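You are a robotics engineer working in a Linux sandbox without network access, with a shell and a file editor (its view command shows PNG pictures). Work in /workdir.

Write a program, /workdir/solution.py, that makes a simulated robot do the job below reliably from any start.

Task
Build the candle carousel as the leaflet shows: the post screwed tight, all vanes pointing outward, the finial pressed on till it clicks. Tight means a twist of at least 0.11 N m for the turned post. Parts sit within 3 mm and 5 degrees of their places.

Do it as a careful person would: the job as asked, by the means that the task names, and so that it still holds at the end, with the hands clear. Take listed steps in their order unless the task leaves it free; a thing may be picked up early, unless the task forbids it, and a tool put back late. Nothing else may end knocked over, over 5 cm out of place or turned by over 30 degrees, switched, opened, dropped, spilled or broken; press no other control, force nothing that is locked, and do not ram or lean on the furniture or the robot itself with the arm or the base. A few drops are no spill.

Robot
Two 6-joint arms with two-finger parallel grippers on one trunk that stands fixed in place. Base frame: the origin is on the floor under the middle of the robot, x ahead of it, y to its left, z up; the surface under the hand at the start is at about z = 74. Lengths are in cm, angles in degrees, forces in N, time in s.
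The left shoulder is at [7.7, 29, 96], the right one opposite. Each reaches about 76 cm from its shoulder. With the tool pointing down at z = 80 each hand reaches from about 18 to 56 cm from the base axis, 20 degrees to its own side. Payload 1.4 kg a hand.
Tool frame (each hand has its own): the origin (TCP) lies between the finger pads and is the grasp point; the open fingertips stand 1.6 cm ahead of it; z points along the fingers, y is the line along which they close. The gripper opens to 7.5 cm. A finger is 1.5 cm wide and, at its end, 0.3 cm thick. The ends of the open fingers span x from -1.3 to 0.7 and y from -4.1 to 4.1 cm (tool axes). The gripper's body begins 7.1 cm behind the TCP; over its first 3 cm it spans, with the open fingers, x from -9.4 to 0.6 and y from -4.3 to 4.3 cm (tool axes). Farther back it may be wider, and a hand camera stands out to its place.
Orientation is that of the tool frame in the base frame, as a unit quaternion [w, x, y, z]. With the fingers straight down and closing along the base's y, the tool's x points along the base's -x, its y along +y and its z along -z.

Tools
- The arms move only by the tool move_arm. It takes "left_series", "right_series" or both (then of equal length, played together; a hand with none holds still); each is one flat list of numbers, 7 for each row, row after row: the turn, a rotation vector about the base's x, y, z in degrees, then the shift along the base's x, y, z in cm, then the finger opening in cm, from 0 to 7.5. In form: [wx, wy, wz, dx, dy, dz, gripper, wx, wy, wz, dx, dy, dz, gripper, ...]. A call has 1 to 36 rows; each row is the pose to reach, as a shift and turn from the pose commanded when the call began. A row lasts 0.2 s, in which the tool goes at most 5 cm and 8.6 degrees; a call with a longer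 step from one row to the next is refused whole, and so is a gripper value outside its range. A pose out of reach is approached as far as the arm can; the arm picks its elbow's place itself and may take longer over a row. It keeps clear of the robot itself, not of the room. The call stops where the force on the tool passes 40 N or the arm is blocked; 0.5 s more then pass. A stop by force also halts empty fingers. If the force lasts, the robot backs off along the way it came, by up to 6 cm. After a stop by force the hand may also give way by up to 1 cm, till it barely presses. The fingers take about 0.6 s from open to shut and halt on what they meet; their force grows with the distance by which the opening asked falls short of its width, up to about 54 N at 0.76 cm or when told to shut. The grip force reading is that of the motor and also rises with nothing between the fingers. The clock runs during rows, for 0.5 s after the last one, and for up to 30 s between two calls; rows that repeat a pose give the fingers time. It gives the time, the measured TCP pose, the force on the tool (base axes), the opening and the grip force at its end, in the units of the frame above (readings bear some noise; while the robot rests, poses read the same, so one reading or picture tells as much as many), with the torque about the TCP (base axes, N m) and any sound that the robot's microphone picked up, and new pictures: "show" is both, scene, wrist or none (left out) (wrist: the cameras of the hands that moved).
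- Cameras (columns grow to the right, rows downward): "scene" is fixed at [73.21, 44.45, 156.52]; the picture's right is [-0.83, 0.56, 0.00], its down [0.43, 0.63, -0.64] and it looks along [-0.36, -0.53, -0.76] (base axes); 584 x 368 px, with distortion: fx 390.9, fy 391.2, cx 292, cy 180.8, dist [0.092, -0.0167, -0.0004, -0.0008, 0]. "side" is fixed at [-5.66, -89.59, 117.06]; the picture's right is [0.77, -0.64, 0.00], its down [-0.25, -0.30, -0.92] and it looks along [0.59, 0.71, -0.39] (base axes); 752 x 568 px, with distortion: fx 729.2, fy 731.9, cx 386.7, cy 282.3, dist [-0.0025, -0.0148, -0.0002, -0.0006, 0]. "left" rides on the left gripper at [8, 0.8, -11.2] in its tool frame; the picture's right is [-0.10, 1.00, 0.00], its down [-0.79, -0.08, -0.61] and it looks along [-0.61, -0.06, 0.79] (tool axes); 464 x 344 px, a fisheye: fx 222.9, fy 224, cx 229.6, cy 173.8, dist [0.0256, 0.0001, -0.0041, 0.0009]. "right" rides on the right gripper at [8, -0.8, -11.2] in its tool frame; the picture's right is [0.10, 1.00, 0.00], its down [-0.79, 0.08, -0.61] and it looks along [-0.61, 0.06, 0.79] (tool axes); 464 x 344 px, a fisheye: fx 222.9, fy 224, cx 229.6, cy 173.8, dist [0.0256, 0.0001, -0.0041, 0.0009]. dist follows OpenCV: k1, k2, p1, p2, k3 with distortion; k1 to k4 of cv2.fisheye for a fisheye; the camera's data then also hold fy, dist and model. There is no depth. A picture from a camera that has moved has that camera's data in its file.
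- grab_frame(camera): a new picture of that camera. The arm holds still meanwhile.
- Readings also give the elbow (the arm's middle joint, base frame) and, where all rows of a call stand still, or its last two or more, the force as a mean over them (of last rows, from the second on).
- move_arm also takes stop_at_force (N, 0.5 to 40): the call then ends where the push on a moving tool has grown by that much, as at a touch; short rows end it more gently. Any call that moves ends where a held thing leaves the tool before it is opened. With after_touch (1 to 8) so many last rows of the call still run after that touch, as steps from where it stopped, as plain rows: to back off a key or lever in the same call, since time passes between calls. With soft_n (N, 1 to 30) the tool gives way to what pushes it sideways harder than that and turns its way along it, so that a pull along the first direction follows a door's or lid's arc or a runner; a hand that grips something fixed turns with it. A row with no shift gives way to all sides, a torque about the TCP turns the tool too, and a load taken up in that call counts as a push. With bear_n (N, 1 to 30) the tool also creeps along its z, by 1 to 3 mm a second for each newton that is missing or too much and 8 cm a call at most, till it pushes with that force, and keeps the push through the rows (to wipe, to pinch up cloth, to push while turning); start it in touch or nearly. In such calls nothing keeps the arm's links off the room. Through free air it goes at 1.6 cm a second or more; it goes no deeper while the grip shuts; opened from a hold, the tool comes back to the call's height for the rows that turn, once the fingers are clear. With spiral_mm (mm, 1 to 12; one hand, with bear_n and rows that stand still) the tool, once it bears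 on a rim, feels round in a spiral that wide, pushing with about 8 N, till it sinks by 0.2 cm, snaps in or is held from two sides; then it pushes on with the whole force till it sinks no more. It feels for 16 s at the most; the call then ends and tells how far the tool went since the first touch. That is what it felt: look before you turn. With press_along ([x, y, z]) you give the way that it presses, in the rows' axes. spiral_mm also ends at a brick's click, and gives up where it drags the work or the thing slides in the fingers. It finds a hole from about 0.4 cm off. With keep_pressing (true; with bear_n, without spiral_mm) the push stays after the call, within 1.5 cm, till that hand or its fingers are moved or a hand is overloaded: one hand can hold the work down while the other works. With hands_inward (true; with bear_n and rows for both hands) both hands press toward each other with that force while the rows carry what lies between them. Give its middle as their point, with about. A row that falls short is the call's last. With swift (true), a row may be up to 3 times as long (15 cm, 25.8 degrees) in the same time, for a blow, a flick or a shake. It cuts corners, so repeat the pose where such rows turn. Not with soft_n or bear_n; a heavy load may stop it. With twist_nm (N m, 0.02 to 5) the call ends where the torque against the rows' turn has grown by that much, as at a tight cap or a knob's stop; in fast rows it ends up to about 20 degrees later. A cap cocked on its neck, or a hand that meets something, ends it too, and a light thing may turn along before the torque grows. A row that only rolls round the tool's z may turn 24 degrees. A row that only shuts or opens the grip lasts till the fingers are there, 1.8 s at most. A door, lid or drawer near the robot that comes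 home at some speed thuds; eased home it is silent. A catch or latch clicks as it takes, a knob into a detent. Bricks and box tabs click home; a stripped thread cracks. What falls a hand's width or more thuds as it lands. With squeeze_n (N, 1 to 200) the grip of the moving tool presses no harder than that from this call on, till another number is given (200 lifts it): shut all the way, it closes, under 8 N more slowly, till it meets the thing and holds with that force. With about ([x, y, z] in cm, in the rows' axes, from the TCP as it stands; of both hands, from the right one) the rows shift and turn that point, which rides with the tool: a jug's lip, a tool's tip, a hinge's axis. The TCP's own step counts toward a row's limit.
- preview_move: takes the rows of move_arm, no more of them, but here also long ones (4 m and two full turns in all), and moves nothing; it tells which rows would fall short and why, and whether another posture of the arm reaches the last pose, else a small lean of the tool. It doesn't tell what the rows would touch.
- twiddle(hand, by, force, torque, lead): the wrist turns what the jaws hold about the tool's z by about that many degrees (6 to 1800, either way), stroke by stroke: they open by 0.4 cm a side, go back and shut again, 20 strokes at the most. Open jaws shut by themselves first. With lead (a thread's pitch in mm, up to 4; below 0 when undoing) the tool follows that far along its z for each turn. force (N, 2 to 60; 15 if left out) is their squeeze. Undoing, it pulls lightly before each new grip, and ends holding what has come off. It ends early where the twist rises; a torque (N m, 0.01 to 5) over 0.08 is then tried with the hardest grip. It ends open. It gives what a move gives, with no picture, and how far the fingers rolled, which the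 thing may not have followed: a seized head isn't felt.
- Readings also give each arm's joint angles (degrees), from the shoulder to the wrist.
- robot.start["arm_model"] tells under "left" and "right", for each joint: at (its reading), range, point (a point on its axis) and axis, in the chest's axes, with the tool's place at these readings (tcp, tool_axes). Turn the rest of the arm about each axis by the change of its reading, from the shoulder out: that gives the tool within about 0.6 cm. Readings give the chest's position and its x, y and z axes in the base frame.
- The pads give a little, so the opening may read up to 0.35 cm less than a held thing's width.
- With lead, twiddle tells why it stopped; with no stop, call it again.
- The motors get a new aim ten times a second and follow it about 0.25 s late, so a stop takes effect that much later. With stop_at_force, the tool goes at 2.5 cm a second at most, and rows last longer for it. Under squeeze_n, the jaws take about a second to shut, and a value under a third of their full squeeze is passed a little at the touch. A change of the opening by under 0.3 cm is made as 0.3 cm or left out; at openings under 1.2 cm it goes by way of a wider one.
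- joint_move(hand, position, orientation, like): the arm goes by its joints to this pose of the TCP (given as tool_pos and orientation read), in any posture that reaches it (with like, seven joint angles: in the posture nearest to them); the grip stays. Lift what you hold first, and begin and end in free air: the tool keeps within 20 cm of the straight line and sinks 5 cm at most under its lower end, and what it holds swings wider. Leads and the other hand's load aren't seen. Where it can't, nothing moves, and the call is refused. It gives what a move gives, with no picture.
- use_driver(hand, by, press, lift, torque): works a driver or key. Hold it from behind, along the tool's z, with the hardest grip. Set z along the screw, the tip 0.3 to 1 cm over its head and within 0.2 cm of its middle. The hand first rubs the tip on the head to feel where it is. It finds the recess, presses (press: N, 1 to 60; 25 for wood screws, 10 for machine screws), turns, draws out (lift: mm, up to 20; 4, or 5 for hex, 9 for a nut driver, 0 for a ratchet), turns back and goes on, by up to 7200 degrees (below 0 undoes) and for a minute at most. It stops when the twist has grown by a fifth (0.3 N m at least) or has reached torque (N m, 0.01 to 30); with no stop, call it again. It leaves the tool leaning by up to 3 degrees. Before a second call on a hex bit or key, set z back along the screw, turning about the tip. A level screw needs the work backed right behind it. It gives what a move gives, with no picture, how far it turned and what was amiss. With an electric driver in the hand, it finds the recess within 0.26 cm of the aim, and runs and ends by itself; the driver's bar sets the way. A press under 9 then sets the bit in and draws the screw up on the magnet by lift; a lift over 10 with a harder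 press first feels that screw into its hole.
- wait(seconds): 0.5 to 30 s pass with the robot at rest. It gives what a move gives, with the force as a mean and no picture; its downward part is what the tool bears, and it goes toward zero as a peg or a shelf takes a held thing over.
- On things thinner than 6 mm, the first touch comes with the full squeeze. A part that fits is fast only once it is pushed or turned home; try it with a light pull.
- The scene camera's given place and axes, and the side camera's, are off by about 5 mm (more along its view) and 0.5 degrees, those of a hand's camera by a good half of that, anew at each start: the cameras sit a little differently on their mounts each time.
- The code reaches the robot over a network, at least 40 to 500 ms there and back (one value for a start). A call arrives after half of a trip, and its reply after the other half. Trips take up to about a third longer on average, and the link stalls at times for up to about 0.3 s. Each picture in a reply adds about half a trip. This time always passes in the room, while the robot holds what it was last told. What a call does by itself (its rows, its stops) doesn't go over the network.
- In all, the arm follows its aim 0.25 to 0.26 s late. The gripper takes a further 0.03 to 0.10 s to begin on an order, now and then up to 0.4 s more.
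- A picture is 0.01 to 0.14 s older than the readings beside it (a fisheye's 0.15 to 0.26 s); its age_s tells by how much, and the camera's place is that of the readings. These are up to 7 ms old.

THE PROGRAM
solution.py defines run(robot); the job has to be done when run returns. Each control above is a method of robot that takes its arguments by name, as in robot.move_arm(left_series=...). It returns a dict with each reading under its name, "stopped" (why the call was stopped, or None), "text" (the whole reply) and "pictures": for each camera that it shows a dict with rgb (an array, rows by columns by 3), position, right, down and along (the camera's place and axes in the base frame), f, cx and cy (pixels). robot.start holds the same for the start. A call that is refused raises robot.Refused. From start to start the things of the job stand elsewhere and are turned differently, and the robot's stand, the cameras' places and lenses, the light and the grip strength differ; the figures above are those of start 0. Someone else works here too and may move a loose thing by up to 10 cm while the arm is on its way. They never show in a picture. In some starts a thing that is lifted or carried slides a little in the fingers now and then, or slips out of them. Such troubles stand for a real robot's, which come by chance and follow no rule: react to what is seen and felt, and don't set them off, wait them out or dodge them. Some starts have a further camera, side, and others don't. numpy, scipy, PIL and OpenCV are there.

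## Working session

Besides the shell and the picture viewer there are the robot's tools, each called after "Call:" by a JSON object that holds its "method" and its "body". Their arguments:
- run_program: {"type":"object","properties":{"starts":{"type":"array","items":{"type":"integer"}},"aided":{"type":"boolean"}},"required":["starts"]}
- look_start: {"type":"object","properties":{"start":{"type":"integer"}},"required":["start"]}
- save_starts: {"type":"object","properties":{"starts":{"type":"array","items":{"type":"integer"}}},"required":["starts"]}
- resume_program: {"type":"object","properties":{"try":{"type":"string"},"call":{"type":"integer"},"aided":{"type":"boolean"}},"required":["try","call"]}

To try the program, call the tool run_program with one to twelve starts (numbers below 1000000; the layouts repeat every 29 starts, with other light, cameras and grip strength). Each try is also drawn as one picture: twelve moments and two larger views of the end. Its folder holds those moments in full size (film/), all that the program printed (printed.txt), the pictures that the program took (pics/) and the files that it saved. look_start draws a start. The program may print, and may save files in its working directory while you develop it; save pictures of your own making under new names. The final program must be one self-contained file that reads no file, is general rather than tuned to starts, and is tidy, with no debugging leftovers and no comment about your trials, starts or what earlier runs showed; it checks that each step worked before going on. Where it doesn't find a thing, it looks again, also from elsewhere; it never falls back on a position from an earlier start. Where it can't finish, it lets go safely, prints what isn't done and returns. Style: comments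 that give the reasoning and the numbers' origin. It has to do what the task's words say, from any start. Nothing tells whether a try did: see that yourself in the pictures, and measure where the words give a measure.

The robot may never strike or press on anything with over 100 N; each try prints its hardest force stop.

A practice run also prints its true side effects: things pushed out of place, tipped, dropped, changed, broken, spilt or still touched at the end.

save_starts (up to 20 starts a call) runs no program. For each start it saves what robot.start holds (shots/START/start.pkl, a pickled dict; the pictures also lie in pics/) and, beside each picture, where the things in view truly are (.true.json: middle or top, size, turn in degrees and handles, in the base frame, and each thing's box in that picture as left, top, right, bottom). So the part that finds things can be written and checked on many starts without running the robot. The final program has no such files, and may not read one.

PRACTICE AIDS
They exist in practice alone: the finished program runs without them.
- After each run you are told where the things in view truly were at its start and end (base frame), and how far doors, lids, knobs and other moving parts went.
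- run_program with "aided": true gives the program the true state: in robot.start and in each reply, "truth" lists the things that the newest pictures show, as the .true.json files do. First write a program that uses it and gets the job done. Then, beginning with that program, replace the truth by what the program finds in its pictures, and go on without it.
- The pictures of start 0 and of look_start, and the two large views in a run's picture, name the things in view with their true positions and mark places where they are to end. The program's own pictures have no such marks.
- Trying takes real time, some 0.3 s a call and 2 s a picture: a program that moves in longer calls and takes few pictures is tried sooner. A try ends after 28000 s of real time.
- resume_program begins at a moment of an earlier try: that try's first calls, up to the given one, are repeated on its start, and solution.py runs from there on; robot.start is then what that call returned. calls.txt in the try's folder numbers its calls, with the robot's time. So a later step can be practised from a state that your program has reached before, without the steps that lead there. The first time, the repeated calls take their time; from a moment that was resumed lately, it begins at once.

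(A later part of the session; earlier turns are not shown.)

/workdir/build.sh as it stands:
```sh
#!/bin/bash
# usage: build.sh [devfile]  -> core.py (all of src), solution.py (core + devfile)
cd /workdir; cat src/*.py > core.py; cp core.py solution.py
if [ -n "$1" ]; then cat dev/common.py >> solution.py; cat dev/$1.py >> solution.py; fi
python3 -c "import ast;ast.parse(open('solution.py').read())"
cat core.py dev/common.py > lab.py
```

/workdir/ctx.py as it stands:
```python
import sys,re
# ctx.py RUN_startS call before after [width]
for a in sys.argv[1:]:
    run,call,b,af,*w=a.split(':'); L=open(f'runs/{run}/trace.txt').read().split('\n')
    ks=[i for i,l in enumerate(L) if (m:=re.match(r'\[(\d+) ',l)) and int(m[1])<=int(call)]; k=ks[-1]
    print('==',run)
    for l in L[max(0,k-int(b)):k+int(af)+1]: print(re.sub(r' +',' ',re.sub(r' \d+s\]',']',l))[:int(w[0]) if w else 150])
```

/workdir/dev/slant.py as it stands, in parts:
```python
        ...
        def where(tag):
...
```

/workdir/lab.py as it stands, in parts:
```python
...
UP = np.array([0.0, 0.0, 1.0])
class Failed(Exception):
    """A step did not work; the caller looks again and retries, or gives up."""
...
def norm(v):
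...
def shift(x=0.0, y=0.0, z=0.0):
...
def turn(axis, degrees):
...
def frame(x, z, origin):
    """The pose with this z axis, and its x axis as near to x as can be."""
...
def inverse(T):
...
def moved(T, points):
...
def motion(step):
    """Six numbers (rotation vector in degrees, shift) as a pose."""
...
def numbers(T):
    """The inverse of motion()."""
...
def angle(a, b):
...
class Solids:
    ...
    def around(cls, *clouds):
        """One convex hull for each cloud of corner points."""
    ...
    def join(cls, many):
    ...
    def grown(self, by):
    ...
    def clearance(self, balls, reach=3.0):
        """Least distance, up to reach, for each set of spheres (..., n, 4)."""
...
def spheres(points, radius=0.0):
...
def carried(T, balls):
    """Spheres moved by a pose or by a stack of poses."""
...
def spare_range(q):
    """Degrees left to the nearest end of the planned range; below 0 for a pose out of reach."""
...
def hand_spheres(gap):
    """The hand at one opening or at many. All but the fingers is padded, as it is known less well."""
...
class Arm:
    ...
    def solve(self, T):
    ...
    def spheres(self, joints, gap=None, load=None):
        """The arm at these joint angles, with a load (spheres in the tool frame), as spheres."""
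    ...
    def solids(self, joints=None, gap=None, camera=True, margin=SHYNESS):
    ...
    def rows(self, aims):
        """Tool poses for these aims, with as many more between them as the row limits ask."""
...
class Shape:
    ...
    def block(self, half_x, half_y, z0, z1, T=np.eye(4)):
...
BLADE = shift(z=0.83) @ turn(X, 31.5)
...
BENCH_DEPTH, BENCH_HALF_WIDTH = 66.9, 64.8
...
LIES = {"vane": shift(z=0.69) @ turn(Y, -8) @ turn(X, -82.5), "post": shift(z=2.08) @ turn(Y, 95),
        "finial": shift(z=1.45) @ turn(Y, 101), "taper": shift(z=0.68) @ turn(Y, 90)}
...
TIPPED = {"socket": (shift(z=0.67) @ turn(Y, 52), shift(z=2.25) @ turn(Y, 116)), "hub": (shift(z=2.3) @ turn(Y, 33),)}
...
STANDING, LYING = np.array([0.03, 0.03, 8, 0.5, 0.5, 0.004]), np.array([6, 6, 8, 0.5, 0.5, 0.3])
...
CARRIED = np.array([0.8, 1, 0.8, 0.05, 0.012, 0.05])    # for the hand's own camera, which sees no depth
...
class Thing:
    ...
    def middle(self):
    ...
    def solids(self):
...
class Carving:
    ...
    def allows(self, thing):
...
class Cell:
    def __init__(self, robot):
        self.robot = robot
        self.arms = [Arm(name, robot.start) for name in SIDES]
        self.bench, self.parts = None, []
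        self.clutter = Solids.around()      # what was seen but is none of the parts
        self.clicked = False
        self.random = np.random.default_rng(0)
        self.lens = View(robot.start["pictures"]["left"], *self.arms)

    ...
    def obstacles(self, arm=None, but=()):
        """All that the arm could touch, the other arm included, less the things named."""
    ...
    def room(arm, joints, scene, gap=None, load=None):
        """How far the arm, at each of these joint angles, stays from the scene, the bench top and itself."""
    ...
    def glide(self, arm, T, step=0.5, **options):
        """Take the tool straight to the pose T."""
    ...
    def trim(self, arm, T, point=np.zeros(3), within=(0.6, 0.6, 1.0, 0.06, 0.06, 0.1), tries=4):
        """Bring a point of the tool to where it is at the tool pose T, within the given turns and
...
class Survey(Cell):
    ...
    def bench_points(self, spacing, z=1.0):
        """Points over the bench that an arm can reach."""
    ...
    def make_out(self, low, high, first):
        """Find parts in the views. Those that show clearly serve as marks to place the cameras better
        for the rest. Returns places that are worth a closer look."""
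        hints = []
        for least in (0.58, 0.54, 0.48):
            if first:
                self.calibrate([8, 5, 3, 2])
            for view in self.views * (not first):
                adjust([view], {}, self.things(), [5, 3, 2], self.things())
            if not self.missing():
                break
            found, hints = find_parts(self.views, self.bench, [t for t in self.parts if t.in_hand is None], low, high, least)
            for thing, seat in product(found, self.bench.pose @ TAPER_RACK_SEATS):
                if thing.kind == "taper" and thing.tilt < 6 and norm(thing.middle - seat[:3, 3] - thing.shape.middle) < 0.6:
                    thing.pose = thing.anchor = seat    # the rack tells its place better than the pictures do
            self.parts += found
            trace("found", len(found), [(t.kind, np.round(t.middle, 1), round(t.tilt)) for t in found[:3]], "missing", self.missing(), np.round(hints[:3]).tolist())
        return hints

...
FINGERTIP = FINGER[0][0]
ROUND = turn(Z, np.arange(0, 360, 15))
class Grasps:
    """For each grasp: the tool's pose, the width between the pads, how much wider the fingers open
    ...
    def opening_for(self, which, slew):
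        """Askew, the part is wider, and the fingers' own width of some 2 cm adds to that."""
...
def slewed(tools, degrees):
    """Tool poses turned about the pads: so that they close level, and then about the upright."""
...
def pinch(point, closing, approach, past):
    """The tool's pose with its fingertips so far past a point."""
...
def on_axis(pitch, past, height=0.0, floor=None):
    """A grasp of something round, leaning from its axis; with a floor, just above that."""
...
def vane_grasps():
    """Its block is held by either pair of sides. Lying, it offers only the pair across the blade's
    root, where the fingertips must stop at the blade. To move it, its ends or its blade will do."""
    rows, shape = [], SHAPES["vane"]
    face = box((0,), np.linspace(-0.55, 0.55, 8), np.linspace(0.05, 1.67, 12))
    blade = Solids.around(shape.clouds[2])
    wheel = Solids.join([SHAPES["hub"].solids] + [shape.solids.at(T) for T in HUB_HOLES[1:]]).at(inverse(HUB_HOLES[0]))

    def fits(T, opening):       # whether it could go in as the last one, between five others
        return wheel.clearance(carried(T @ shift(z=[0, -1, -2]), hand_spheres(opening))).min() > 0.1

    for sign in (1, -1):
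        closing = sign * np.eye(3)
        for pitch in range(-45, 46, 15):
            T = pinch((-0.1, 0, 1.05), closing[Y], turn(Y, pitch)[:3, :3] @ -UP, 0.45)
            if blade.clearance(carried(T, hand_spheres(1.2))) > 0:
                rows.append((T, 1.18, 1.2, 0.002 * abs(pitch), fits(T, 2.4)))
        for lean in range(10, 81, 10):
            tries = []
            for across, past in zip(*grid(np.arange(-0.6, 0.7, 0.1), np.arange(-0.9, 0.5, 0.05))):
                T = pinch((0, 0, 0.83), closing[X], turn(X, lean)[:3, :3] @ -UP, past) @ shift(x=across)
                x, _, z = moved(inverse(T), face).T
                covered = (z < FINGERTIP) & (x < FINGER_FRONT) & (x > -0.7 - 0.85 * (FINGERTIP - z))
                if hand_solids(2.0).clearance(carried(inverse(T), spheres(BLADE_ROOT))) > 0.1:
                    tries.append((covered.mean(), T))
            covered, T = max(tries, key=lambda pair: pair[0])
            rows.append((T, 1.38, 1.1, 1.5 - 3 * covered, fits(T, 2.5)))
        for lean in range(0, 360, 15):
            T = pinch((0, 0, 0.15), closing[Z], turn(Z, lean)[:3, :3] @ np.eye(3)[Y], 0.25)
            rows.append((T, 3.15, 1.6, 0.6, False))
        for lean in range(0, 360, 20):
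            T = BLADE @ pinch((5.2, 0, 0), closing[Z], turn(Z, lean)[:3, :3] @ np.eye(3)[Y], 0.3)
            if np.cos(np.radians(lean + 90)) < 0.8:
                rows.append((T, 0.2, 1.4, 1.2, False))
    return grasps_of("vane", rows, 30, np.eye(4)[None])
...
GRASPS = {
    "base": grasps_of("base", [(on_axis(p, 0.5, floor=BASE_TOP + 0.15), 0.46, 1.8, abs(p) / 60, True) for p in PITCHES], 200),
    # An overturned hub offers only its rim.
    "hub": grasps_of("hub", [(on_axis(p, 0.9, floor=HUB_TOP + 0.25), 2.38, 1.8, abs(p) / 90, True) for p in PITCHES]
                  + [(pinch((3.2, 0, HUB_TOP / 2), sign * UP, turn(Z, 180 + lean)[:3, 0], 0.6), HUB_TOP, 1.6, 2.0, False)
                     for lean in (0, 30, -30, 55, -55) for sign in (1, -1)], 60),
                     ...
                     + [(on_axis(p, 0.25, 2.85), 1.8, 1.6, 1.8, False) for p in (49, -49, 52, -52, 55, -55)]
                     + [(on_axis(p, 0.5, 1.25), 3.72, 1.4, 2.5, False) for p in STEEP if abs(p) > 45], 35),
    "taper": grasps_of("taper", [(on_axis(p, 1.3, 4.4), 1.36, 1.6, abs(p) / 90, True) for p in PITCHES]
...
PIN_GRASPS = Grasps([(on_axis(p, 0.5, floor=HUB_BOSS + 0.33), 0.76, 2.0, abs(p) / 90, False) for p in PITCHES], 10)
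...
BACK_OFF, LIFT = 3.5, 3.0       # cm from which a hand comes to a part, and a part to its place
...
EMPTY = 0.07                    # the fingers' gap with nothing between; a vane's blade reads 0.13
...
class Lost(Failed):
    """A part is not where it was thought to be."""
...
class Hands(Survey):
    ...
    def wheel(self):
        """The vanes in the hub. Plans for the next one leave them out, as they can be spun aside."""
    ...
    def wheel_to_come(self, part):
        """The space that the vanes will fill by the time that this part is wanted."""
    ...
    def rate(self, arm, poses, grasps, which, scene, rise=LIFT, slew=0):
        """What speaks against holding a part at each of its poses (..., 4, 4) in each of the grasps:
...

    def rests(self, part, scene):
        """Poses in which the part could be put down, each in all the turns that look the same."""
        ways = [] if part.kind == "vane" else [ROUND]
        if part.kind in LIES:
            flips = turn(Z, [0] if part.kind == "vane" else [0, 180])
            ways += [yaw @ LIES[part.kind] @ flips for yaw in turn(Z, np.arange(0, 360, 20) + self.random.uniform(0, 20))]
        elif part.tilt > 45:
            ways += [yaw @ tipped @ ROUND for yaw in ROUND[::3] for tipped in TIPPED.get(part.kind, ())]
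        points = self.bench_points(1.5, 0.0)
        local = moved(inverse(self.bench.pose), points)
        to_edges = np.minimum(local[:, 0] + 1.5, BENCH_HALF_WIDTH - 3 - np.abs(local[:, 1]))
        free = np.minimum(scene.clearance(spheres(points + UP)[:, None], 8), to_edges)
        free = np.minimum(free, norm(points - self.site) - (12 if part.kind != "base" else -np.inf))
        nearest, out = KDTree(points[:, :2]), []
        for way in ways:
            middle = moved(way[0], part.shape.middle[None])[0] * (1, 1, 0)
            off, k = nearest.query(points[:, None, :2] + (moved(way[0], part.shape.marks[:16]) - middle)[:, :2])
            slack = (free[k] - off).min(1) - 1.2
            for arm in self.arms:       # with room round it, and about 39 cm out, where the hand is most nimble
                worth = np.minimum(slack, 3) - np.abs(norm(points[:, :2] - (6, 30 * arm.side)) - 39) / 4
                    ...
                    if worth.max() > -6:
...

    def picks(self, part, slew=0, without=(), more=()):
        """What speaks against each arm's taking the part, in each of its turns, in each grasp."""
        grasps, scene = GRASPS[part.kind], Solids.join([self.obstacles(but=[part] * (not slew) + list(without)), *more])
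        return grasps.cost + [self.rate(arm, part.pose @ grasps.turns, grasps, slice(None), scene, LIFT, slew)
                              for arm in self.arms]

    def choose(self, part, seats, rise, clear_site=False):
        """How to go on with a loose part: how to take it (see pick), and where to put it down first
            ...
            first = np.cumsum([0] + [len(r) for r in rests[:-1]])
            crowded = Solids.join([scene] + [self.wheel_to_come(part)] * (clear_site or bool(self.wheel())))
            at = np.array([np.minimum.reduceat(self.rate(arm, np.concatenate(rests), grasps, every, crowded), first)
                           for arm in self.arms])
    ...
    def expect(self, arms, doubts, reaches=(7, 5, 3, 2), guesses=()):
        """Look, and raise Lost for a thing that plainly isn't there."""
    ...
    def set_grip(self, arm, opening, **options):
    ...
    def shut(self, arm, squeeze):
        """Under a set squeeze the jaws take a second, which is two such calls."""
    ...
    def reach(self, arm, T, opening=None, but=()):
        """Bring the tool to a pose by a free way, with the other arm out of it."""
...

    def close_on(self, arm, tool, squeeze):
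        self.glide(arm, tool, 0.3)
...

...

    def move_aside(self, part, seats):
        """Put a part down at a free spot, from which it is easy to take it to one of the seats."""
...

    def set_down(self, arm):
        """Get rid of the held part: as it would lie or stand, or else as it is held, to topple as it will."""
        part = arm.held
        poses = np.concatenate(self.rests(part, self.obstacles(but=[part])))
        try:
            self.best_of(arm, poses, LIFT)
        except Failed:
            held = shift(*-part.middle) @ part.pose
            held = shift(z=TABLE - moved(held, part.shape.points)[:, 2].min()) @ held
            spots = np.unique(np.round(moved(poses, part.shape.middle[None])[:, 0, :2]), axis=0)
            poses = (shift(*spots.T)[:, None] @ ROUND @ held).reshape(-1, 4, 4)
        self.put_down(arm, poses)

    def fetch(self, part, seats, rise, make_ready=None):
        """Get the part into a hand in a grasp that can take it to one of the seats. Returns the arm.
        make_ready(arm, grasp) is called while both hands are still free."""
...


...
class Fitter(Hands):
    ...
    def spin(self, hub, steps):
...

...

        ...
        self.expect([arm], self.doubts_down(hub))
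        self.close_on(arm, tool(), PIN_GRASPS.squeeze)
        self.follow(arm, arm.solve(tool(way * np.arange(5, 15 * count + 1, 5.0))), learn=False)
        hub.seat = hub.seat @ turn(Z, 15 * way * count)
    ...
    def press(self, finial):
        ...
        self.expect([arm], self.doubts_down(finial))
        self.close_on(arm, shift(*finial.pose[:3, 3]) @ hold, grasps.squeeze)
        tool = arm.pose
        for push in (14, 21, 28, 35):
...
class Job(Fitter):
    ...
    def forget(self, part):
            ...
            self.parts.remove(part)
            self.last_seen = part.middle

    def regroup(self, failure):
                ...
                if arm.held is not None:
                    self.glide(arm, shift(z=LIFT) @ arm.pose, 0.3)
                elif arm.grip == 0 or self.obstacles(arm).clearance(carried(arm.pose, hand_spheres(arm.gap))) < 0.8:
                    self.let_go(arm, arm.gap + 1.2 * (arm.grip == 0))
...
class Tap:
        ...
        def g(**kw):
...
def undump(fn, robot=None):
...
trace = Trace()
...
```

```bash
cd /workdir && python ctx.py 038_start12:338:5:22:140 038_start27:313:8:32:130; cat src/85_fit.py
```

```text
== 038_start12
[325] STEP 325 cpu 100 fitted 4
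[325] pick socket left 10 0 [64.1 31. 75.6] 50
[328] look socket 0.61 [ 0.09 -0.27 0. ]
[330] look socket 0.61 [-0.03 0.05 -0. ]
[336] closed 2.5 3.07 [ 0.02 0.76 -0.09 0.37 -0.02 0.14]
[338] FAILURE Lost('the socket is not where it was') pick < fetch < fit < step < work
[350] inspect [('base', (0.83)), ('socket', (0.68)), ('post', (0.71)), ('socket', (0.65)), ('socket', (0.66))]
[350] seated? socket 0.21 [-6.02 1.58 2.85 -0.66 -0.68 0.42]
[366] found 1 [('socket', ([64. , 31. , 75.6]), 0)] missing [] []
[366] STEP 366 cpu 108 fitted 4
[366] pick socket left 10 0 [64. 31. 75.6] 50
[369] look socket 0.57 [ 0.25 -0.42 0. ]
[371] guessed socket 0.54 32 30
[371] look socket 0.54 [0.07 0.03 0. ]
[377] closed 6.8 3.22 [-0.18 0.83 0.7 -0.33 0.22 -0.37]
[379] FAILURE Lost('the socket is not where it was') pick < fetch < fit < step < work
[393] found 1 [('socket', ([64.4, 29.4, 75.5]), 55)] missing [] []
[393] STEP 393 cpu 112 fitted 4
[393] pick socket left 12 0 [64.4 29.4 75.7] 12
[396] look socket 0.59 [-0.06 0.01 -0.05]
[398] guessed socket 0.52 31 33
[398] look socket 0.52 [ 0. 0.01 -0.04]
[403] closed 0.3 1.83 [ 0.02 -0.18 0.04 -0.05 0.18 -0.02]
[405] look socket 0.64 [-0.26 -0.17 -0.25]
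[407] watch [-20.96 -8.63 6.16]
[409] look socket 0.59 [0.2 0.16 0. ] base 0.83 [-0.03 0.03 -0. ]
[409] off [-0.06 -0.22 1.97] [-0.82 2.28 -0.16] grip [-0.21 -0.2 0.25 0.09 0. -0. ]
[413] trim 0.8321699946241625
== 038_start27
[300] dip socket True True
[301] sink 3 [-0.05 0.36 -0.18 -0.02 -0.02 0.1 ] [-0.4, -1.4, 9.2] 
[306] look base 0.87 [-0.01 -0.01 0. ] socket 0.7 [ 0.02 -0.03 0.11]
[306] left [ 0.39 -0.78 -0.01 0.02 -0.03 0.11]
[306] STEP 306 cpu 87 fitted 3
[306] pick socket left 8 0 [69. 26.3 75.6] 43
[308] look socket 0.68 [-0.43 -0.41 0. ]
[310] look socket 0.57 [-0.06 -0. 0. ]
[313] closed 0.2 1.82 [-0.07 0.02 0.2 -0.11 0.04 0.09]
[314] STOP [ -2.28 69.51 37.05 39.08 64.4 -34.08] [ -1.81 72.59 37.04 37.98 63.55 -33.15] stopped in row 7 (left hand): the held t
[315] renewed [ -1.81 72.59 37.04 37.98 63.55 -33.15] [ -1.73 72.45 37.33 37.8 63.59 -33.08]
[315] FAILURE Stopped('the left arm was stopped: stopped in row 7 (left hand): the held thing left the tool; the commanded pose is
[332] inspect [('base', (0.88)), ('socket', (0.72)), ('socket', (0.64)), ('post', (0.73))]
[332] seated? socket 0.13 [12.48 -5.73 1.86 1.12 1.18 0.29]
[332] seated? socket 0.24 [ 4.75 2.6 10.41 0.44 -0.31 -0.02]
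[348] found 1 [('socket', ([71.9, 28.3, 75.5]), 55)] missing [] []
[348] STEP 348 cpu 94 fitted 3
[348] pick socket left 2 0 [37.8 39.1 75.6] 12
[350] look socket 0.75 [-0.02 -0.05 -0. ]
[352] look socket 0.77 [0.03 0.02 0. ]
[355] closed 0.7 1.85 [-0.13 -0.1 0.11 0.01 0.19 0.13]
[357] look socket 0.73 [ 0.01 -0.03 0.12]
[360] watch [ 9.41 -20.63 12.73]
[362] look socket 0.62 [ 0.23 -0. -0.03] base 0.89 [ 0.01 -0.11 -0. ]
[362] off [-0.18 0.23 2.61] [ 1.05 1.97 -0.23] grip [-0.87 -2.02 0.15 0.1 0.01 -0.13]
[363] trim 0.8797485985511746
[365] look socket 0.62 [0.03 0.02 0.05] base 0.88 [ 0.01 -0. -0. ]
[365] off [-0.08 -0.51 1.68] [-9.38 2.92 0.12] grip [ 0.02 -0.01 -0. -0. -0. 0. ]
[366] trim 0.799167690398926
[368] look socket 0.58 [-0.01 -0.01 -0.03] base 0.87 [ 0. -0. -0.]
[368] off [-0.09 -0.23 1.65] [-8.78 2.85 -0.2 ] grip [ 0.08 -0.11 -0.01 -0. -0. 0. ]
[373] look socket 0.68 [-0. -0.01 0.01] base 0.87 [-0.25 -0.06 -0. ]
[373] off [-0.06 -0.02 0.25] [-0.32 -0.57 0.34] grip [-0.08 0.01 0.01 0. 0. 0.01]
[373] dip socket True True
[374] sink 3 [ 0.05 -0.23 0.11 0.01 -0. 0.2 ] [6.6, -11.3, 2.5] 
[379] look base 0.9 [-0. -0.03 -0. ] socket 0.8 [ 0.12 -0.09 0.15]
[379] left [-0.7 -0.63 -0.02 -0.09 -0.05 0.15]
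[379] STEP 379 cpu 99 fitted 4
[379] pick socket left 34 15 [71.9 28.3 75.7] 60
[381] look socket 0.56 [-0.15 -0.23 0.04]
[383] guessed socket 0.37 22 32


# ---------------------------------------------------------------------------------------------
# Fitting: one hand brings a part over its seat while both cameras watch the gap.
# ---------------------------------------------------------------------------------------------

THREAD = 0.38   # how far over the base the post stands when its thread begins
# How far over its seat each part first meets its hole or pin.
ENTRY = {"post": STUD_TOP - BASE_TOP - THREAD, "socket": DISH, "taper": CUP_TOP - CUP_FLOOR, "hub": POST_TIP - POST_SHOULDER,
         "vane": PEG, "finial": HUB_PIN - HUB_BOSS}
SLANT = 10      # degrees at which a socket's peg still goes in by a centimetre
DRAG = 0.45     # cm that a slanted peg is drawn past its hole's middle, as the soft arm trails
HOVER = 1.3     # cm over that at which it arrives, more than the arm can be off


def tip_of(part):
    """The point of a part that meets its seat first."""
    return -PEG * UP * (part.kind == "vane")


class Fitter(Hands):
    def watch(self, arm, point, tools):
        """Put the other hand's camera where it best sees round a point and the held part, clear of this
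        arm at these tool poses. A hand's own camera can't tell how far along its view the part sits."""
        other, part = self.other(arm), arm.held
        points = np.vstack([point + circle(0.9, 0.1, 8), point + circle(0.9, 0.6, 8, 0.5),
                            moved(part.pose, spread(part.shape.halo, 10))])
        swept = [arm.solids(joints, 4.5) for joints in arm.solve(tools) if np.isfinite(joints).all()]
        scene = Solids.join([t.solids() for t in self.things()] + [arm.solids(margin=0)])
        # The part can slide and swing between the pads, which shows best in a look along their closing line.
        known = 0.2 * tells_of(points - (arm.pose @ arm.camera)[:3, 3]) + 4 * np.outer(arm.pose[:3, 1], arm.pose[:3, 1])
        other.fix = np.eye(4)
        if not self.viewpoint(other, points, known, (12, 30), scene, swept):
            raise Failed(f"the {other.name} camera found no place to watch from")
        trace("watch", (other.pose @ other.camera)[:3, 3] - point)

    def doubts_down(self, thing):
        """The doubts about a thing, all that it is fitted to, and a hub's vanes. The base seldom stirs."""
        return {t: t.doubt / (4 if t.kind == "base" else 1) for t in thing.line() + self.wheel() * (thing.kind == "hub")}

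    def measure(self, part, host, seat, doubt=GAUGED):
        """Look with both cameras; returns where the part's tip is from its place in the seat."""
        self.expect(self.arms, {part: doubt, **self.doubts_down(host)}, (6, 4, 3, 2, 2))
        off = moved(inverse(host.pose @ seat) @ part.pose, tip_of(part)[None])[0] - tip_of(part)
        trace("off", off, numbers(inverse(host.pose @ seat) @ part.pose)[:3], "grip", numbers(part.in_hand @ inverse(part.anchor)))
        shot(self, part, 3 if part.kind != "hub" else 5, moved(part.pose, tip_of(part)[None])[0])
        return off

    @staticmethod
    def over(part, host, seat, height, lean=np.zeros(3), along=0.0):
        """The tool's pose with the part so high over its seat, leaning one way (a level vector, in
        degrees) and shifted that way by so much."""
        place = host.pose @ seat
        foot, tilt = shift(*place[:3, 3]), motion(np.r_[np.cross(UP, lean), 0, 0, 0])
        return shift(*(height * UP + along * unit(lean))) @ foot @ tilt @ inverse(foot) @ place @ inverse(part.in_hand)

    def line_up(self, arm, host, seat, tool, within):
        """Bring the held part's tip to within so many cm of where tool() would have it."""
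        part = arm.held
        self.glide(arm, tool(), 0.3)
        for attempt in range(4):
            tip = moved(part.in_hand, tip_of(part)[None])
            trace("trim", self.trim(arm, tool(), tip[0], (1, 1, 1.5, 0.7 * within, 0.7 * within, 0.15), 3))
            self.measure(part, host, seat)
            off = moved(part.pose, tip_of(part)[None])[0] - moved(tool(), moved(part.in_hand, tip_of(part)[None]))[0]
            if norm(off[:2]) < within + 0.025 * attempt and abs(off[2]) < 0.25:
                return

    def lean_for(self, arm, host, seat):
        """The way in which the arm can best slant the held part over its hole; none if it can't."""
        part, leans = arm.held, circle(SLANT * (arm.held.kind == "socket"), 0, 12)
        joints = arm.solve(np.array([self.over(part, host, seat, ENTRY[part.kind] - 0.3, lean, DRAG) for lean in leans]))
        ease = np.minimum(spare_range(joints) / 8, 1.5)
        if (ease > 0).any():
            ease[ease > 0] *= self.room(arm, joints[ease > 0], self.obstacles(but=[part])).clip(0, 1.5)
        return leans[np.argmax(ease)] * (ease.max() > 0.02)

    def enter(self, arm, host, seat):
        """Start the held part in its seat and lower it all the way; if it doesn't go, try again.

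        The hand lands up to 0.1 cm off, more than a socket's peg has to spare in its hole. So that
        comes down slanted and a little short, which traps its low edge in the hole; drawn on under a
        light push, it is led home by the rim. The other parts have room enough to go straight in."""
        part, entry = arm.held, ENTRY[arm.held.kind]
        tool, lean = partial(self.over, part, host, seat), self.lean_for(arm, host, seat)
        self.reach(arm, tool(entry + HOVER))
        self.watch(arm, moved(host.pose @ seat, tip_of(part)[None] + entry * UP)[0],
                   np.array([tool(0), tool(0) @ shift(z=-BACK_OFF), tool(entry, lean, DRAG)]))
        for _ in range(4 if lean.any() else 7):
            # Up here the part's outline stands clear of the seat's, so this is where the grip is gauged.
            self.measure(part, host, seat, part.doubt)
            part.anchor = part.in_hand
            if lean.any():
                self.line_up(arm, host, seat, partial(tool, entry + 0.5, lean, -0.35), 0.16)
                for pose in (tool(entry - 0.1, lean, -0.35), tool(entry - 0.3, lean, DRAG), tool(entry - 0.5)):
                    self.glide(arm, pose, 0.15, learn=False, push=2)
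            else:
                self.line_up(arm, host, seat, partial(tool, entry + 0.35), 0.06)
                self.glide(arm, tool(entry - 0.5), 0.15, learn=False)
            off = self.measure(part, host, seat)
            trace("dip", part.kind, lean.any(), off[2] < entry - 0.22 and norm(off[:2]) < 0.3 * max(entry - off[2], 1) ** 2)
            if off[2] < entry - 0.22 and norm(off[:2]) < 0.3 * max(entry - off[2], 1) ** 2 and self.sink(arm, host, seat, 3):
                return
            self.glide(arm, tool(entry + HOVER), 0.3)
        raise Failed(f"the {part.kind} did not find its hole")

    def sink(self, arm, host, seat, push):
        """Lower the entered part into its seat and push on it. Tells whether it got down."""
        part = arm.held
        if not arm.strain.any():
            self.glide(arm, host.pose @ seat @ inverse(part.in_hand), 0.15, learn=False)
        deepest = min((inverse(host.pose @ seat) @ part.pose)[2, 3], 0)
        with suppress(Stopped):     # the aim for a hard push may be out of reach
            reply = self.glide(arm, host.pose @ seat @ shift(z=deepest) @ inverse(part.in_hand), 0.05, learn=False, push=push)
            trace("sink", push, numbers(inverse(host.pose @ seat) @ part.pose), reply[arm.name + "_ft_force"], said(reply))
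        return (inverse(host.pose @ seat) @ part.pose)[2, 3] < 0.4

    def leave(self, arm, host, seat):
        """Let go of the part in its seat, and see that it stays there."""
        part = arm.held
        self.glide(arm, arm.pose, learn=False)      # or the hand would plunge as it opens
        self.let_go(arm, GRASPS[part.kind].opening[arm.grasp])
        if part.kind == "hub":
            seat = frame((inverse(host.pose) @ part.pose)[:3, 0], UP, seat[:3, 3])
        part.host = host
        part.seat = part.anchor = seat = seat @ DROOP if part.kind == "vane" else seat
        carry_along(self.parts)
        self.expect(self.arms, {**self.doubts_down(host), part: part.doubt * (1, 1, 1, 1, 1, 4)}, (14, 9, 6, 4, 2))
        off = inverse(seat) @ part.seat
        trace("left", numbers(off)); shot(self, part, 3 if part.kind not in ("hub", "vane") else 5)
        if part.kind == "hub":
            part.anchor = None
        if off[2, 3] > 0.3 or norm(off[:2, 3]) > 0.5:       # it can't be too deep, whatever the pictures say
            part.host = part.seat = part.anchor = None
            raise Failed(f"the {part.kind} doesn't sit in its place")
```

```bash
cd /workdir && sed -n 95,201p src/10_geometry.py && sed -n 75,128p src/20_kinematics.py
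```

```text
def grid(*axes):
    """All combinations of the given values, one flat array for each."""
    return [a.ravel() for a in np.meshgrid(*axes, indexing="ij")]


def spread(points, count):
    """So many of the points, each as far as can be from those before it."""
    chosen, far = [], norm(points - points.mean(0))
    for k in range(count):
        chosen.append(points[np.argmax(far)])
        far = np.minimum(far if k else np.inf, norm(points - chosen[-1]))
    return np.array(chosen)


# ---------------------------------------------------------------------------------------------
# Convex solids. They answer two questions: what would touch, and what hides what.
# ---------------------------------------------------------------------------------------------

class Solids:
    SIDES = 18      # enough for a 16-sided drum with its two ends

    def __init__(self, planes, balls):
        self.planes, self.balls = planes, balls     # n.p <= d for each plane; bounding spheres

    @classmethod
    def around(cls, *clouds):
        """One convex hull for each cloud of corner points."""
        planes, balls = np.zeros((len(clouds), cls.SIDES, 4)), np.zeros((len(clouds), 4))
        for k, cloud in enumerate(clouds):
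            cloud = np.asarray(cloud, float)
            faces = ConvexHull(cloud).equations[:, :3]
            faces = faces[np.triu(faces @ faces.T > 0.9999, 1).sum(0) == 0]
            # Spare planes box the hull in, which keeps distances honest beyond sharp edges.
            normals = np.resize(np.vstack([faces, np.eye(3), -np.eye(3)]), (cls.SIDES, 3))
            planes[k] = np.c_[normals, (normals @ cloud.T).max(1)]
            middle = (cloud.min(0) + cloud.max(0)) / 2
            balls[k] = np.r_[middle, norm(cloud - middle).max()]
        return cls(planes, balls)

    @classmethod
    def join(cls, many):
        many = [cls.around()] + list(many)
        return cls(np.concatenate([s.planes for s in many]), np.concatenate([s.balls for s in many]))

    def at(self, T):
        normals = self.planes[..., :3] @ T[:3, :3].T
        planes = np.concatenate([normals, (self.planes[..., 3] + normals @ T[:3, 3])[..., None]], -1)
        return Solids(planes, np.c_[moved(T, self.balls[:, :3]), self.balls[:, 3]])

    def grown(self, by):
        return Solids(self.planes + [0, 0, 0, by], self.balls + [0, 0, 0, 2 * by])

    def clearance(self, balls, reach=3.0):
        """Least distance, up to reach, for each set of spheres (..., n, 4)."""
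        flat = balls.reshape(-1, 4)
        out = np.full(len(flat), float(reach))
        for at in range(0, len(flat), 4000):
            part = flat[at:at + 4000]
            to_ball = cdist(part[:, :3], self.balls[:, :3]) - self.balls[:, 3]
            i, j = np.nonzero(to_ball < part[:, 3:] + reach)
            planes = self.planes[j]
            to_faces = ((planes[..., :3] @ part[i, :3, None])[..., 0] - planes[..., 3]).max(1)
            np.minimum.at(out, at + i, np.maximum(to_faces, to_ball[i, j]) - part[i, 3])
        return out.reshape(balls.shape[:-1]).min(-1)

    def hide(self, points, eye):
        """Which points have a solid between them and the eye."""
        if len(points) > 8000:      # in portions, to spare memory
            return np.concatenate([self.hide(half, eye) for half in np.array_split(points, 2)])
        to_ball, to_point = self.balls[:, :3] - eye, points - eye
        along = unit(to_point) @ to_ball.T
        i, j = np.nonzero(((to_ball ** 2).sum(1) - np.maximum(along, 0) ** 2 < self.balls[:, 3] ** 2)
                          & (along - self.balls[:, 3] < norm(to_point)[:, None]))
        planes = self.planes[j]
        a = (planes[..., :3] @ points[i, :, None])[..., 0] - planes[..., 3] + 0.03
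        b = (self.planes[..., :3] @ eye - self.planes[..., 3] + 0.03)[j]
        cut = a / np.where(a == b, 1e-9, a - b)
        enters = np.where(a > 0, np.where(b > 0, 2, cut), 0).max(1)
        leaves = np.where((a <= 0) & (b > 0), cut, 1).min(1)
        out = np.zeros(len(points), bool)
        out[i[enters < leaves]] = True
        return out


def box(xs, ys, zs):
    return np.stack(grid(xs, ys, zs), -1).astype(float)


def circle(radius, z, count=16, phase=0.0):
    a = (np.arange(count) + phase) * 2 * np.pi / count
    return np.c_[radius * np.cos(a), radius * np.sin(a), np.full(count, z)]


def drum(radius, z0, z1):
    return np.vstack([circle(radius, z0), circle(radius, z1)])


def spheres(points, radius=0.0):
    points = np.asarray(points, float)
    return np.c_[points, np.full(len(points), radius)]


def carried(T, balls):
    """Spheres moved by a pose or by a stack of poses."""
    points = moved(T, balls[..., :3])
    return np.concatenate([points, np.broadcast_to(balls[..., 3:], points.shape[:-1] + (1,))], -1)
    return T


# A finger in cross sections: (z, its back's x, its thickness), measured in the hand cameras'
# pictures and rounded up to the task's figures. Its front is straight, at x = FINGER_FRONT.
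FINGER = ((1.55, -0.7, 0.3), (0.23, -1.85, 0.45), (-1.27, -2.8, 0.7), (-3.2, -4.6, 1.5), (-5.6, -9.0, 2.5))
FINGER_FRONT = 0.65


def finger_clouds():
    """Corner points of the +y finger's convex pieces, its pad at y = 0."""
    ring = [box((back, FINGER_FRONT), (0, thick), (z,)) for z, back, thick in FINGER]
    return [np.vstack(pair) for pair in zip(ring, ring[1:])]


def finger_points():
    """Points on the +y finger's skin, densest at the tip."""
    z, back, thick = np.array(FINGER[::-1]).T
    return np.vstack([box(np.linspace(np.interp(at, z, back), FINGER_FRONT, across),
                          (0, np.interp(at, z, thick)), (at,))
                      for at, across in ((1.55, 3), (0.9, 4), (0.23, 4), (-0.6, 4), (-1.5, 4), (-2.6, 4),
                                         (-4.0, 4), (-5.6, 4))])


FINGER_SOLIDS, FINGER_POINTS = Solids.around(*finger_clouds()), spheres(finger_points())
MIRROR = np.diag([1.0, -1.0, 1.0, 1.0])
# The gripper's body, its motor and the camera's boom (tool frame), as solids and as spheres.
BODY_SOLIDS = Solids.around(box((-9.6, 0.9), (-5.2, 5.2), (-10.2, -5.6)), drum(3.6, -17, -10) + [-4.4, 0, 0])
CAMERA_SOLIDS = Solids.around(box((6.2, 9.9), (-2.3, 2.3), (-13.2, -9.6)), box((-1, 7), (-1.3, 1.3), (-13, -10.4)))
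BODY_SPHERES = np.vstack([spheres(box((-8.2, -5.7, -3.1, -0.5), (-3.9, -1.3, 1.3, 3.9), (-7.2, -9.2)), 1.7),
                          spheres(box((-4.4,), (0,), (-11.5, -14, -16.6)), 4.0),
                          spheres(box((1, 2.8, 4.6), (0,), (-11.7,)), 1.3), [[8.1, 0, -11.4, 2.4]]])
# Upper arm, forearm and the link to the wrist, each in its own frame.
LINK_SOLIDS = {1: Solids.around(box((-4, 4), (-5, 5), (0, 30.5))),
               2: Solids.around(box((-3.5, 27.5), (-4.5, 4.5), (1.5, 9.5))),
               3: Solids.around(box((0, 10.5), (-3.8, 3.8), (-3.5, 7.5)))}
LINK_SPHERES = {1: spheres(box((0,), (0,), (20, 26.4)), 5.0),
                2: spheres(box((3, 8.5, 14, 19.5, 24.5), (0,), (6,)), 4.4),
                3: spheres([(3, 0, 2), (7.4, 0, 4.5)], 4.0)}
# The robot's slab, its mast and the two shoulders.
TRUNK = Solids.around(box((-15, 17.5), (-43, 43), (70, 86)), drum(4, 86, 170) + [-2, 0, 0],
                      drum(7, 86, 101) + [6, 30, 0], drum(7, 86, 101) + [6, -30, 0])


def hand_solids(gap, camera=True):
    finger = FINGER_SOLIDS.at(shift(y=gap / 2))
    return Solids.join([finger, finger.at(MIRROR), BODY_SOLIDS] + [CAMERA_SOLIDS] * camera)


def hand_spheres(gap):
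    """The hand at one opening or at many. All but the fingers is padded, as it is known less well."""
    finger = FINGER_POINTS + np.multiply.outer(gap, [0, 0.5, 0, 0])[..., None, :]
    body = np.broadcast_to(BODY_SPHERES + [0, 0, 0, 0.4], np.shape(gap) + BODY_SPHERES.shape)
    return np.concatenate([finger, finger * [1, -1, 1, 1], body], -2)
```

```bash
cd /workdir && cat > /tmp/e.py <<'E'
import sys; sys.path.insert(0,'/workdir'); from ed import *
# --- grasps
sub('75_grasps','''    root, where the fingertips must stop at the blade. To move it, its ends or its blade will do."""''',
'''    root, where the fingertips must stop at the blade. To move it, its ends or its blade will do,
    and close by a rack its peg, the top of its block or the edge of its blade."""''')
sub('75_grasps','''    blade = Solids.around(shape.clouds[2])
''','''    block, blade = Solids.around(shape.clouds[0]), Solids.around(shape.clouds[2])
''')
sub('75_grasps','''                rows.append((T, 1.18, 1.2, 0.002 * abs(pitch), fits(T, 2.4)))
''','''                rows.append((T, 1.18, 1.2, 0.002 * abs(pitch), fits(T, 2.4)))
            if abs(pitch) < 45:
                rows.append((shift(z=0.45) @ T, 1.18, 1.2, 2.0, False))
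        for lean in range(-100, 101, 20):
            T = pinch((0, 0, -1.0), closing[X], turn(X, lean)[:3, :3] @ UP, 0.3)
            if block.clearance(carried(T, hand_spheres(0.94))) > 0.1:
                rows.append((T, 0.94, 1.4, 2.0, False))
        for edge, lean in product((1, -1), (-40, -15, 15, 40)):
            T = BLADE @ pinch((6.4, 1.4 * edge, 0), closing[Z], -edge * turn(Z, lean)[:3, 1], 0.25)
            rows.append((T, 0.2, 1.4, 2.5, False))
''')
sub('75_grasps','''(on_axis(p, 0.5, 1.25), 3.72, 1.4, 2.5, False)''','''(on_axis(p, 0.5, 1.25), 3.4, 1.7, 2.5, False)''')
# --- hands
cut('80_hands','''        points = self.bench_points(1.5, 0.0)
''','''        nearest, out = KDTree''','''        points, free = self.free_spots(part, scene, 1.5)
''')
sub('80_hands','''    def rests(self, part, scene):''','''    def free_spots(self, part, scene, spacing):
        """Points on the bench top, and how much room there is round each. The edges are given a wide
        berth: what is nudged over one is gone for good."""
        points = self.bench_points(spacing, 0.0)
        local = moved(inverse(self.bench.pose), points)
        return points, np.min([scene.clearance(spheres(points + UP)[:, None], 12), local[:, 0] - 1.5,
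                               BENCH_HALF_WIDTH - 4 - np.abs(local[:, 1]),
                               norm(points - self.site) - (12 if part.kind != "base" else -np.inf)], 0)

    def rests(self, part, scene):''')
cut('80_hands','''        return grasps.cost + [self.rate(arm, part.pose @ grasps.turns''','''    def choose(''','''        poses, every = part.pose @ grasps.turns, slice(None)
        hands = carried(slewed(poses[:, None] @ grasps.poses, slew), hand_spheres(grasps.opening_for(every, slew)))
        crowding = 1.5 * (1 - self.neighbours(part, without).clearance(hands, 1))
        return grasps.cost + crowding + [self.rate(arm, poses, grasps, every, scene, LIFT, slew) for arm in self.arms]

''')
sub('80_hands','''    def picks(self, part''','''    def neighbours(self, part, without=()):
        """The other loose parts. They are known less well than the racks, and a touch would move them."""
        return Solids.join(t.solids() for t in self.parts if t is not part and t not in without and not t.host)

    def picks(self, part''')
sub('80_hands','''            crowded = Solids.join([scene] + [self.wheel_to_come(part)] * (clear_site or bool(self.wheel())))
''','''            crowded = Solids.join([scene, self.neighbours(part).grown(0.7)]
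                                  + [self.wheel_to_come(part)] * (clear_site or bool(self.wheel())))
''')
cut('80_hands','''    def close_on(self''','''    def move_aside(''','''    def retreat(self, arm, way):
        """Shift the tool by this, or by as much of it as the arm's range allows."""
        for share in (1, 0.75, 0.5, 0.25):
            if spare_range(arm.solve(shift(*share * way) @ arm.pose)) > -4:
                return self.glide(arm, shift(*share * way) @ arm.pose)

    def close_on(self, arm, tool, squeeze, width):
        """Shut the fingers at this tool pose. Tells whether they hold something of that width; the
        pads give by up to 0.35 cm under the hardest grip."""
        self.glide(arm, tool, 0.3)
        miss = self.trim(arm, tool, FINGERTIP * UP, (2, 2, 2, 0.13, 0.13, 0.11), 3)
        self.shut(arm, squeeze)
        trace("closed", round(miss, 1), arm.gap, numbers(inverse(tool) @ arm.pose))
        return arm.gap > EMPTY and (-0.4 if squeeze > 100 else -0.25) < arm.gap - width < 0.25

    def pick(self, part, arm, grasp, twist, slew):
        grasps = GRASPS[part.kind]
        hold, opening = twist @ grasps.poses[grasp], grasps.opening_for(grasp, slew)
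        planned = slewed(part.pose @ hold, slew)

        def tool():
            """It follows the part as that is seen better, but not so far that the plan no longer holds."""
            T = slewed(part.pose @ hold, slew)
            joints = arm.solve(T[None])
            if (spare_range(joints)[0] < -5 or norm(numbers(inverse(planned) @ T)[:3]) > 20
                    or self.room(arm, joints, self.obstacles(but=[part]), opening)[0] < -0.35):
                raise Failed(f"the {part.kind} lies otherwise than it seemed")
            return T

        trace("pick", part.kind, arm.name, grasp, slew, np.round(part.middle, 1), round(angle((part.pose @ hold)[:3, 2], -UP)))
        self.reach(arm, planned @ shift(z=-BACK_OFF), opening)
        self.expect([arm], {part: part.doubt / 2})
        self.glide(arm, tool() @ shift(z=-1.2))
        with suppress(Lost):        # in the hand's shade too little of it may show; the fingers will tell
            self.expect([arm], {part: part.doubt / 4}, (4, 3, 2))
        if not self.close_on(arm, tool(), grasps.squeeze, grasps.width[grasp]):
            self.let_go(arm, max(opening, arm.gap + 1.5))
            raise Lost(part)
        # The pads square the part up and centre it; in their plane it stays where it lay.
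        slid = numbers(inverse(arm.pose) @ slewed(part.pose @ hold, slew)) * (0, 1, 0, 1, 0, 1)
        arm.held, arm.grasp, arm.grasp_spoilt = part, grasp, False
        part.in_hand = part.anchor = motion(slid) @ inverse(hold)
        askew = [inverse(slewed(arm.pose, left)) @ arm.pose @ part.in_hand for left in np.linspace(0, slew, 1 + abs(slew) // 8)[1:]]
        self.retreat(arm, LIFT * UP)
        self.expect([arm], {part: CARRIED}, guesses=[[(part, "in_hand", T), (part, "anchor", T)] for T in askew])

    def let_go(self, arm, opening):
        """Open and draw back along the fingers."""
        if arm.held is not None:
            arm.held.in_hand = arm.held.anchor = None
            arm.held = None
        self.set_grip(arm, opening)
        self.retreat(arm, -BACK_OFF * arm.pose[:3, 2])

    def best_of(self, arm, poses, rise):
        """That one of the held part's possible poses which suits the arm best, as it now holds it."""
        part, grasps = arm.held, GRASPS[arm.held.kind]
        as_held = Grasps([(inverse(part.in_hand), grasps.width[arm.grasp], grasps.slack[arm.grasp], 0, True)], 0)
        scene = self.obstacles(but=[part])
        cost = self.rate(arm, poses, as_held, [0], scene, rise)[:, 0]
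        if not np.isfinite(cost.min()):     # it sits a little otherwise than planned
            joints = arm.solve(poses @ as_held.poses[0])
            cost = np.where(spare_range(joints) > -3, 0, np.inf)
            cost[cost == 0] = -self.room(arm, joints[cost == 0], scene, as_held.opening[0])
            if cost.min() > 0.15:
                raise Failed(f"the {part.kind} can't be brought to its place as it is held")
        return int(np.argmin(cost))

    def landing(self, arm, poses):
        """The best of these poses on the bench, and how far over it the part must be let go for the
        fingers to keep clear."""
        for drop in (0, 0.35):
            with suppress(Failed):
                return poses[self.best_of(arm, shift(z=drop) @ poses, LIFT)], drop
        return poses[self.best_of(arm, shift(z=0.8) @ poses, LIFT)], 0.8

    def put_down(self, arm, poses):
        part = arm.held
        pose, drop = self.landing(arm, poses)
        trace("put", part.kind, np.round(pose[:3, 3], 1), round(angle(pose[:3, 2], UP)), drop)
        self.reach(arm, shift(z=LIFT) @ pose @ inverse(part.in_hand))
        try:
            self.expect([arm], {part: CARRIED})
        except Lost:
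            if not arm.grasp_spoilt:
                raise
            drop = 0.8      # however it sits between the fingers, it has to be got rid of
        self.glide(arm, shift(z=drop + 0.7) @ pose @ inverse(part.in_hand))
        self.glide(arm, shift(z=drop - 0.25) @ pose @ inverse(part.in_hand), 0.25, learn=False)
        trace("down", numbers(inverse(pose) @ part.pose))
        self.glide(arm, arm.pose, learn=False)      # or the hand would plunge as it opens
        yaw = numbers(part.pose @ inverse(pose))[2]
        part.pose = shift(*(part.pose - pose)[:2, 3]) @ shift(*pose[:3, 3]) @ turn(Z, yaw) @ shift(*-pose[:3, 3]) @ pose
        self.let_go(arm, max(GRASPS[part.kind].opening[arm.grasp], arm.gap + 1.1))
        self.expect([arm], {part: STANDING * (1 if part.tilt < 1 else (30, 30, 1, 1, 1, 5))}, (12, 7, 4, 2))

''')
cut('80_hands','''    def set_down(self''','''    def fetch(''','''    def set_down(self, arm):
        """Get rid of the held part: as it would lie or stand, or else as it is held, to topple as it will."""
        part, scene = arm.held, self.obstacles(but=[arm.held])
        arm.grasp_spoilt = True
        try:
            poses = np.concatenate(self.rests(part, scene))
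            self.landing(arm, poses)
        except Failed:
            lowest = min(moved(part.pose, part.shape.points)[:, 2].min(), carried(arm.pose, hand_spheres(arm.gap))[:, 2].min())
            spots, free = self.free_spots(part, scene, 4.0)
            held = shift(*-part.middle[:2], -lowest) @ part.pose
            poses = (shift(*spots[free > min(part.shape.size + 2, free.max() - 1)].T)[:, None] @ ROUND @ held).reshape(-1, 4, 4)
        self.put_down(arm, poses)

''')
sub('87_turn','''        self.close_on(arm, tool(), PIN_GRASPS.squeeze)
''','''        if not self.close_on(arm, tool(), PIN_GRASPS.squeeze, PIN_GRASPS.width[g]):
            raise Failed("the fingers missed the hub's pin")
''')
sub('87_turn','''        self.close_on(arm, shift(*finial.pose[:3, 3]) @ hold, grasps.squeeze)
''','''        if not self.close_on(arm, shift(*finial.pose[:3, 3]) @ hold, grasps.squeeze, grasps.width[g]):
            raise Failed("the fingers missed the finial")
''')
sub('90_job','''                    self.glide(arm, shift(z=LIFT) @ arm.pose, 0.3)
''','''                    self.retreat(arm, LIFT * UP)
''')
sub('90_job','''            self.last_seen = part.middle
''','''            self.last_seen, self.tries[part.kind] = part.middle, part.tries
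''')
sub('60_cell','''        self.clicked = False
''','''        self.tries = {}                     # for each kind, the failures with the one that was last lost
        self.clicked = False
''')
sub('70_survey','''            self.parts += found
''','''            for thing in found:
                thing.tries = self.tries.pop(thing.kind, 0)
            self.parts += found
''')
E
python /tmp/e.py && cat >> dev/common.py <<'E'
Cell.tries = {}
E
./build.sh full && grep -n "let_go(" src/*.py | cut -c1-140 && OMP_NUM_THREADS=1 python t90.py 038_start19/f992 038_start12/f1029 | grep -v "^   "; OMP_NUM_THREADS=1 python -c "
from lab import *
print({k:len(g.cost) for k,g in GRASPS.items()}); g=GRASPS['vane']; print([(round(w,2),round(c,1)) for w,c in zip(g.width,g.cost) if c>=2].__len__(), (g.width==.94).sum())"
```

```text
src/80_hands.py:274:            self.let_go(arm, max(opening, arm.gap + 1.5))
src/80_hands.py:284:    def let_go(self, arm, opening):
src/80_hands.py:331:        self.let_go(arm, max(GRASPS[part.kind].opening[arm.grasp], arm.gap + 1.1))
src/85_fit.py:122:        self.let_go(arm, GRASPS[part.kind].opening[arm.grasp])
src/87_turn.py:34:        self.let_go(arm, arm.gap + 1.2)
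src/87_turn.py:91:                    return self.let_go(arm, 4.6)
src/87_turn.py:118:        self.let_go(arm, grasps.opening[g])
src/90_job.py:206:                    self.let_go(arm, arm.gap + 1.2 * (arm.grip == 0))
src/90_job.py:304:                    self.let_go(arm, arm.gap + 1.5)
038_start19/f992 origin [  7.06 -16.41   0.69] x [-0.22 -0.96  0.14] y [ 0.1  -0.16 -0.98] z [ 0.97 -0.21  0.13] h 0.00020946028648316517 base [ 28.52 -25.95  75.25]
 clearance to rack 0.08254923471077191
 slew 0 0 3
 slew 15 4 20
 slew -15 1 6
 slew 30 3 20
 slew -30 3 11
 slew 45 2 14
 slew -45 1 9
038_start12/f1029 origin [ 13.65 -38.02   1.5 ] x [ 0.03  0.99 -0.11] y [-0.99  0.04  0.1 ] z [0.11 0.11 0.99] h -3.774758283725532e-15 base [ 50.18 -39.96  75.34]
 clearance to rack 0.21481867426165024
 slew 0 7 21
 slew 15 6 19
 slew -15 9 38
 slew 30 3 13
 slew -30 6 30
 slew 45 3 13
 slew -45 4 25
{'base': 12, 'hub': 23, 'socket': 49, 'taper': 39, 'post': 81, 'finial': 29, 'vane': 142}
44 18
```

```bash
cd /workdir && cat > t91.py <<'E'
from lab import *
import lab,glob,sys; lab.trace.__class__.__call__=lambda *a:None
rng=np.random.default_rng(int(sys.argv[1])); cs=[]
for d in sorted(glob.glob('runs/038_*')):
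    c=undump(sorted(glob.glob(d+'/s*.pkl'),key=lambda f:int(os.path.basename(f)[1:-4]))[0]); cs.append(c)
for kind in sys.argv[2].split(','):
    bad=[];N=int(sys.argv[3])
    for i in range(N):
        c=cs[i%len(cs)]
        for a in c.arms: a.fix=np.eye(4)
        way=LIES.get(kind,np.eye(4)) if kind!='socket' else [np.eye(4),TIPPED['socket'][0]][i%2]
        while True:
            t=Thing(kind,c.bench.pose@shift(rng.uniform(1,28),rng.uniform(-50,50))@turn(Z,rng.uniform(0,360))@way)
            cl=c.bench.solids().clearance(spheres(moved(t.pose,t.shape.points)))
            if 0.03<cl<0.6: break
        c.parts=[t]
        if kind not in("vane","base","hub") and t.tilt>3: t.pose=frame(-UP,t.pose[:3,2],t.pose[:3,3])
        ok=any(np.isfinite(c.picks(t,s)).any() for s in ((0,15,-15,30,-30,45,-45) if t.tilt>20 else (0,)))
        if not ok:
            L=inverse(c.bench.pose)@t.pose; m=moved(inverse(c.bench.pose),t.middle[None])[0]; bad.append(f'{np.round(m[:2])} w{np.round(t.middle[:2])} cl{cl:.2f} {np.round(L[:2,0 if kind=="vane" else 2],1)}')
    print(kind,len(bad),'/',N); print('   '+'\n   '.join(bad[:10]),flush=True)
E
(OMP_NUM_THREADS=1 python t91.py 1 vane,finial 120 > /tmp/o1 &  OMP_NUM_THREADS=1 python t91.py 2 socket,post,taper,hub 60 > /tmp/o2; wait); cat /tmp/o1 /tmp/o2
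```

```text
vane 0 / 120
   
finial 2 / 120
   [  7. -18.] w[ 29. -24.] cl0.11 [-0.7 -0.7]
   [  7. -28.] w[ 33. -24.] cl0.05 [-0.3 -0.9]
socket 0 / 60
   
post 1 / 60
   [ 15. -27.] w[ 37. -33.] cl0.13 [-0.  1.]
taper 6 / 60
   [23. 39.] w[50. 42.] cl0.57 [ 0. -1.]
   [  8. -35.] w[ 27. -41.] cl0.34 [-0.1  1. ]
   [ 7. 33.] w[43. 28.] cl0.31 [0.4 0.9]
   [ 7. 40.] w[38. 24.] cl0.23 [-0.2 -1. ]
   [10. 14.] w[41. 13.] cl0.38 [1.  0.1]
   [  8. -28.] w[ 34. -24.] cl0.27 [0. 1.]
hub 0 / 60
   
```

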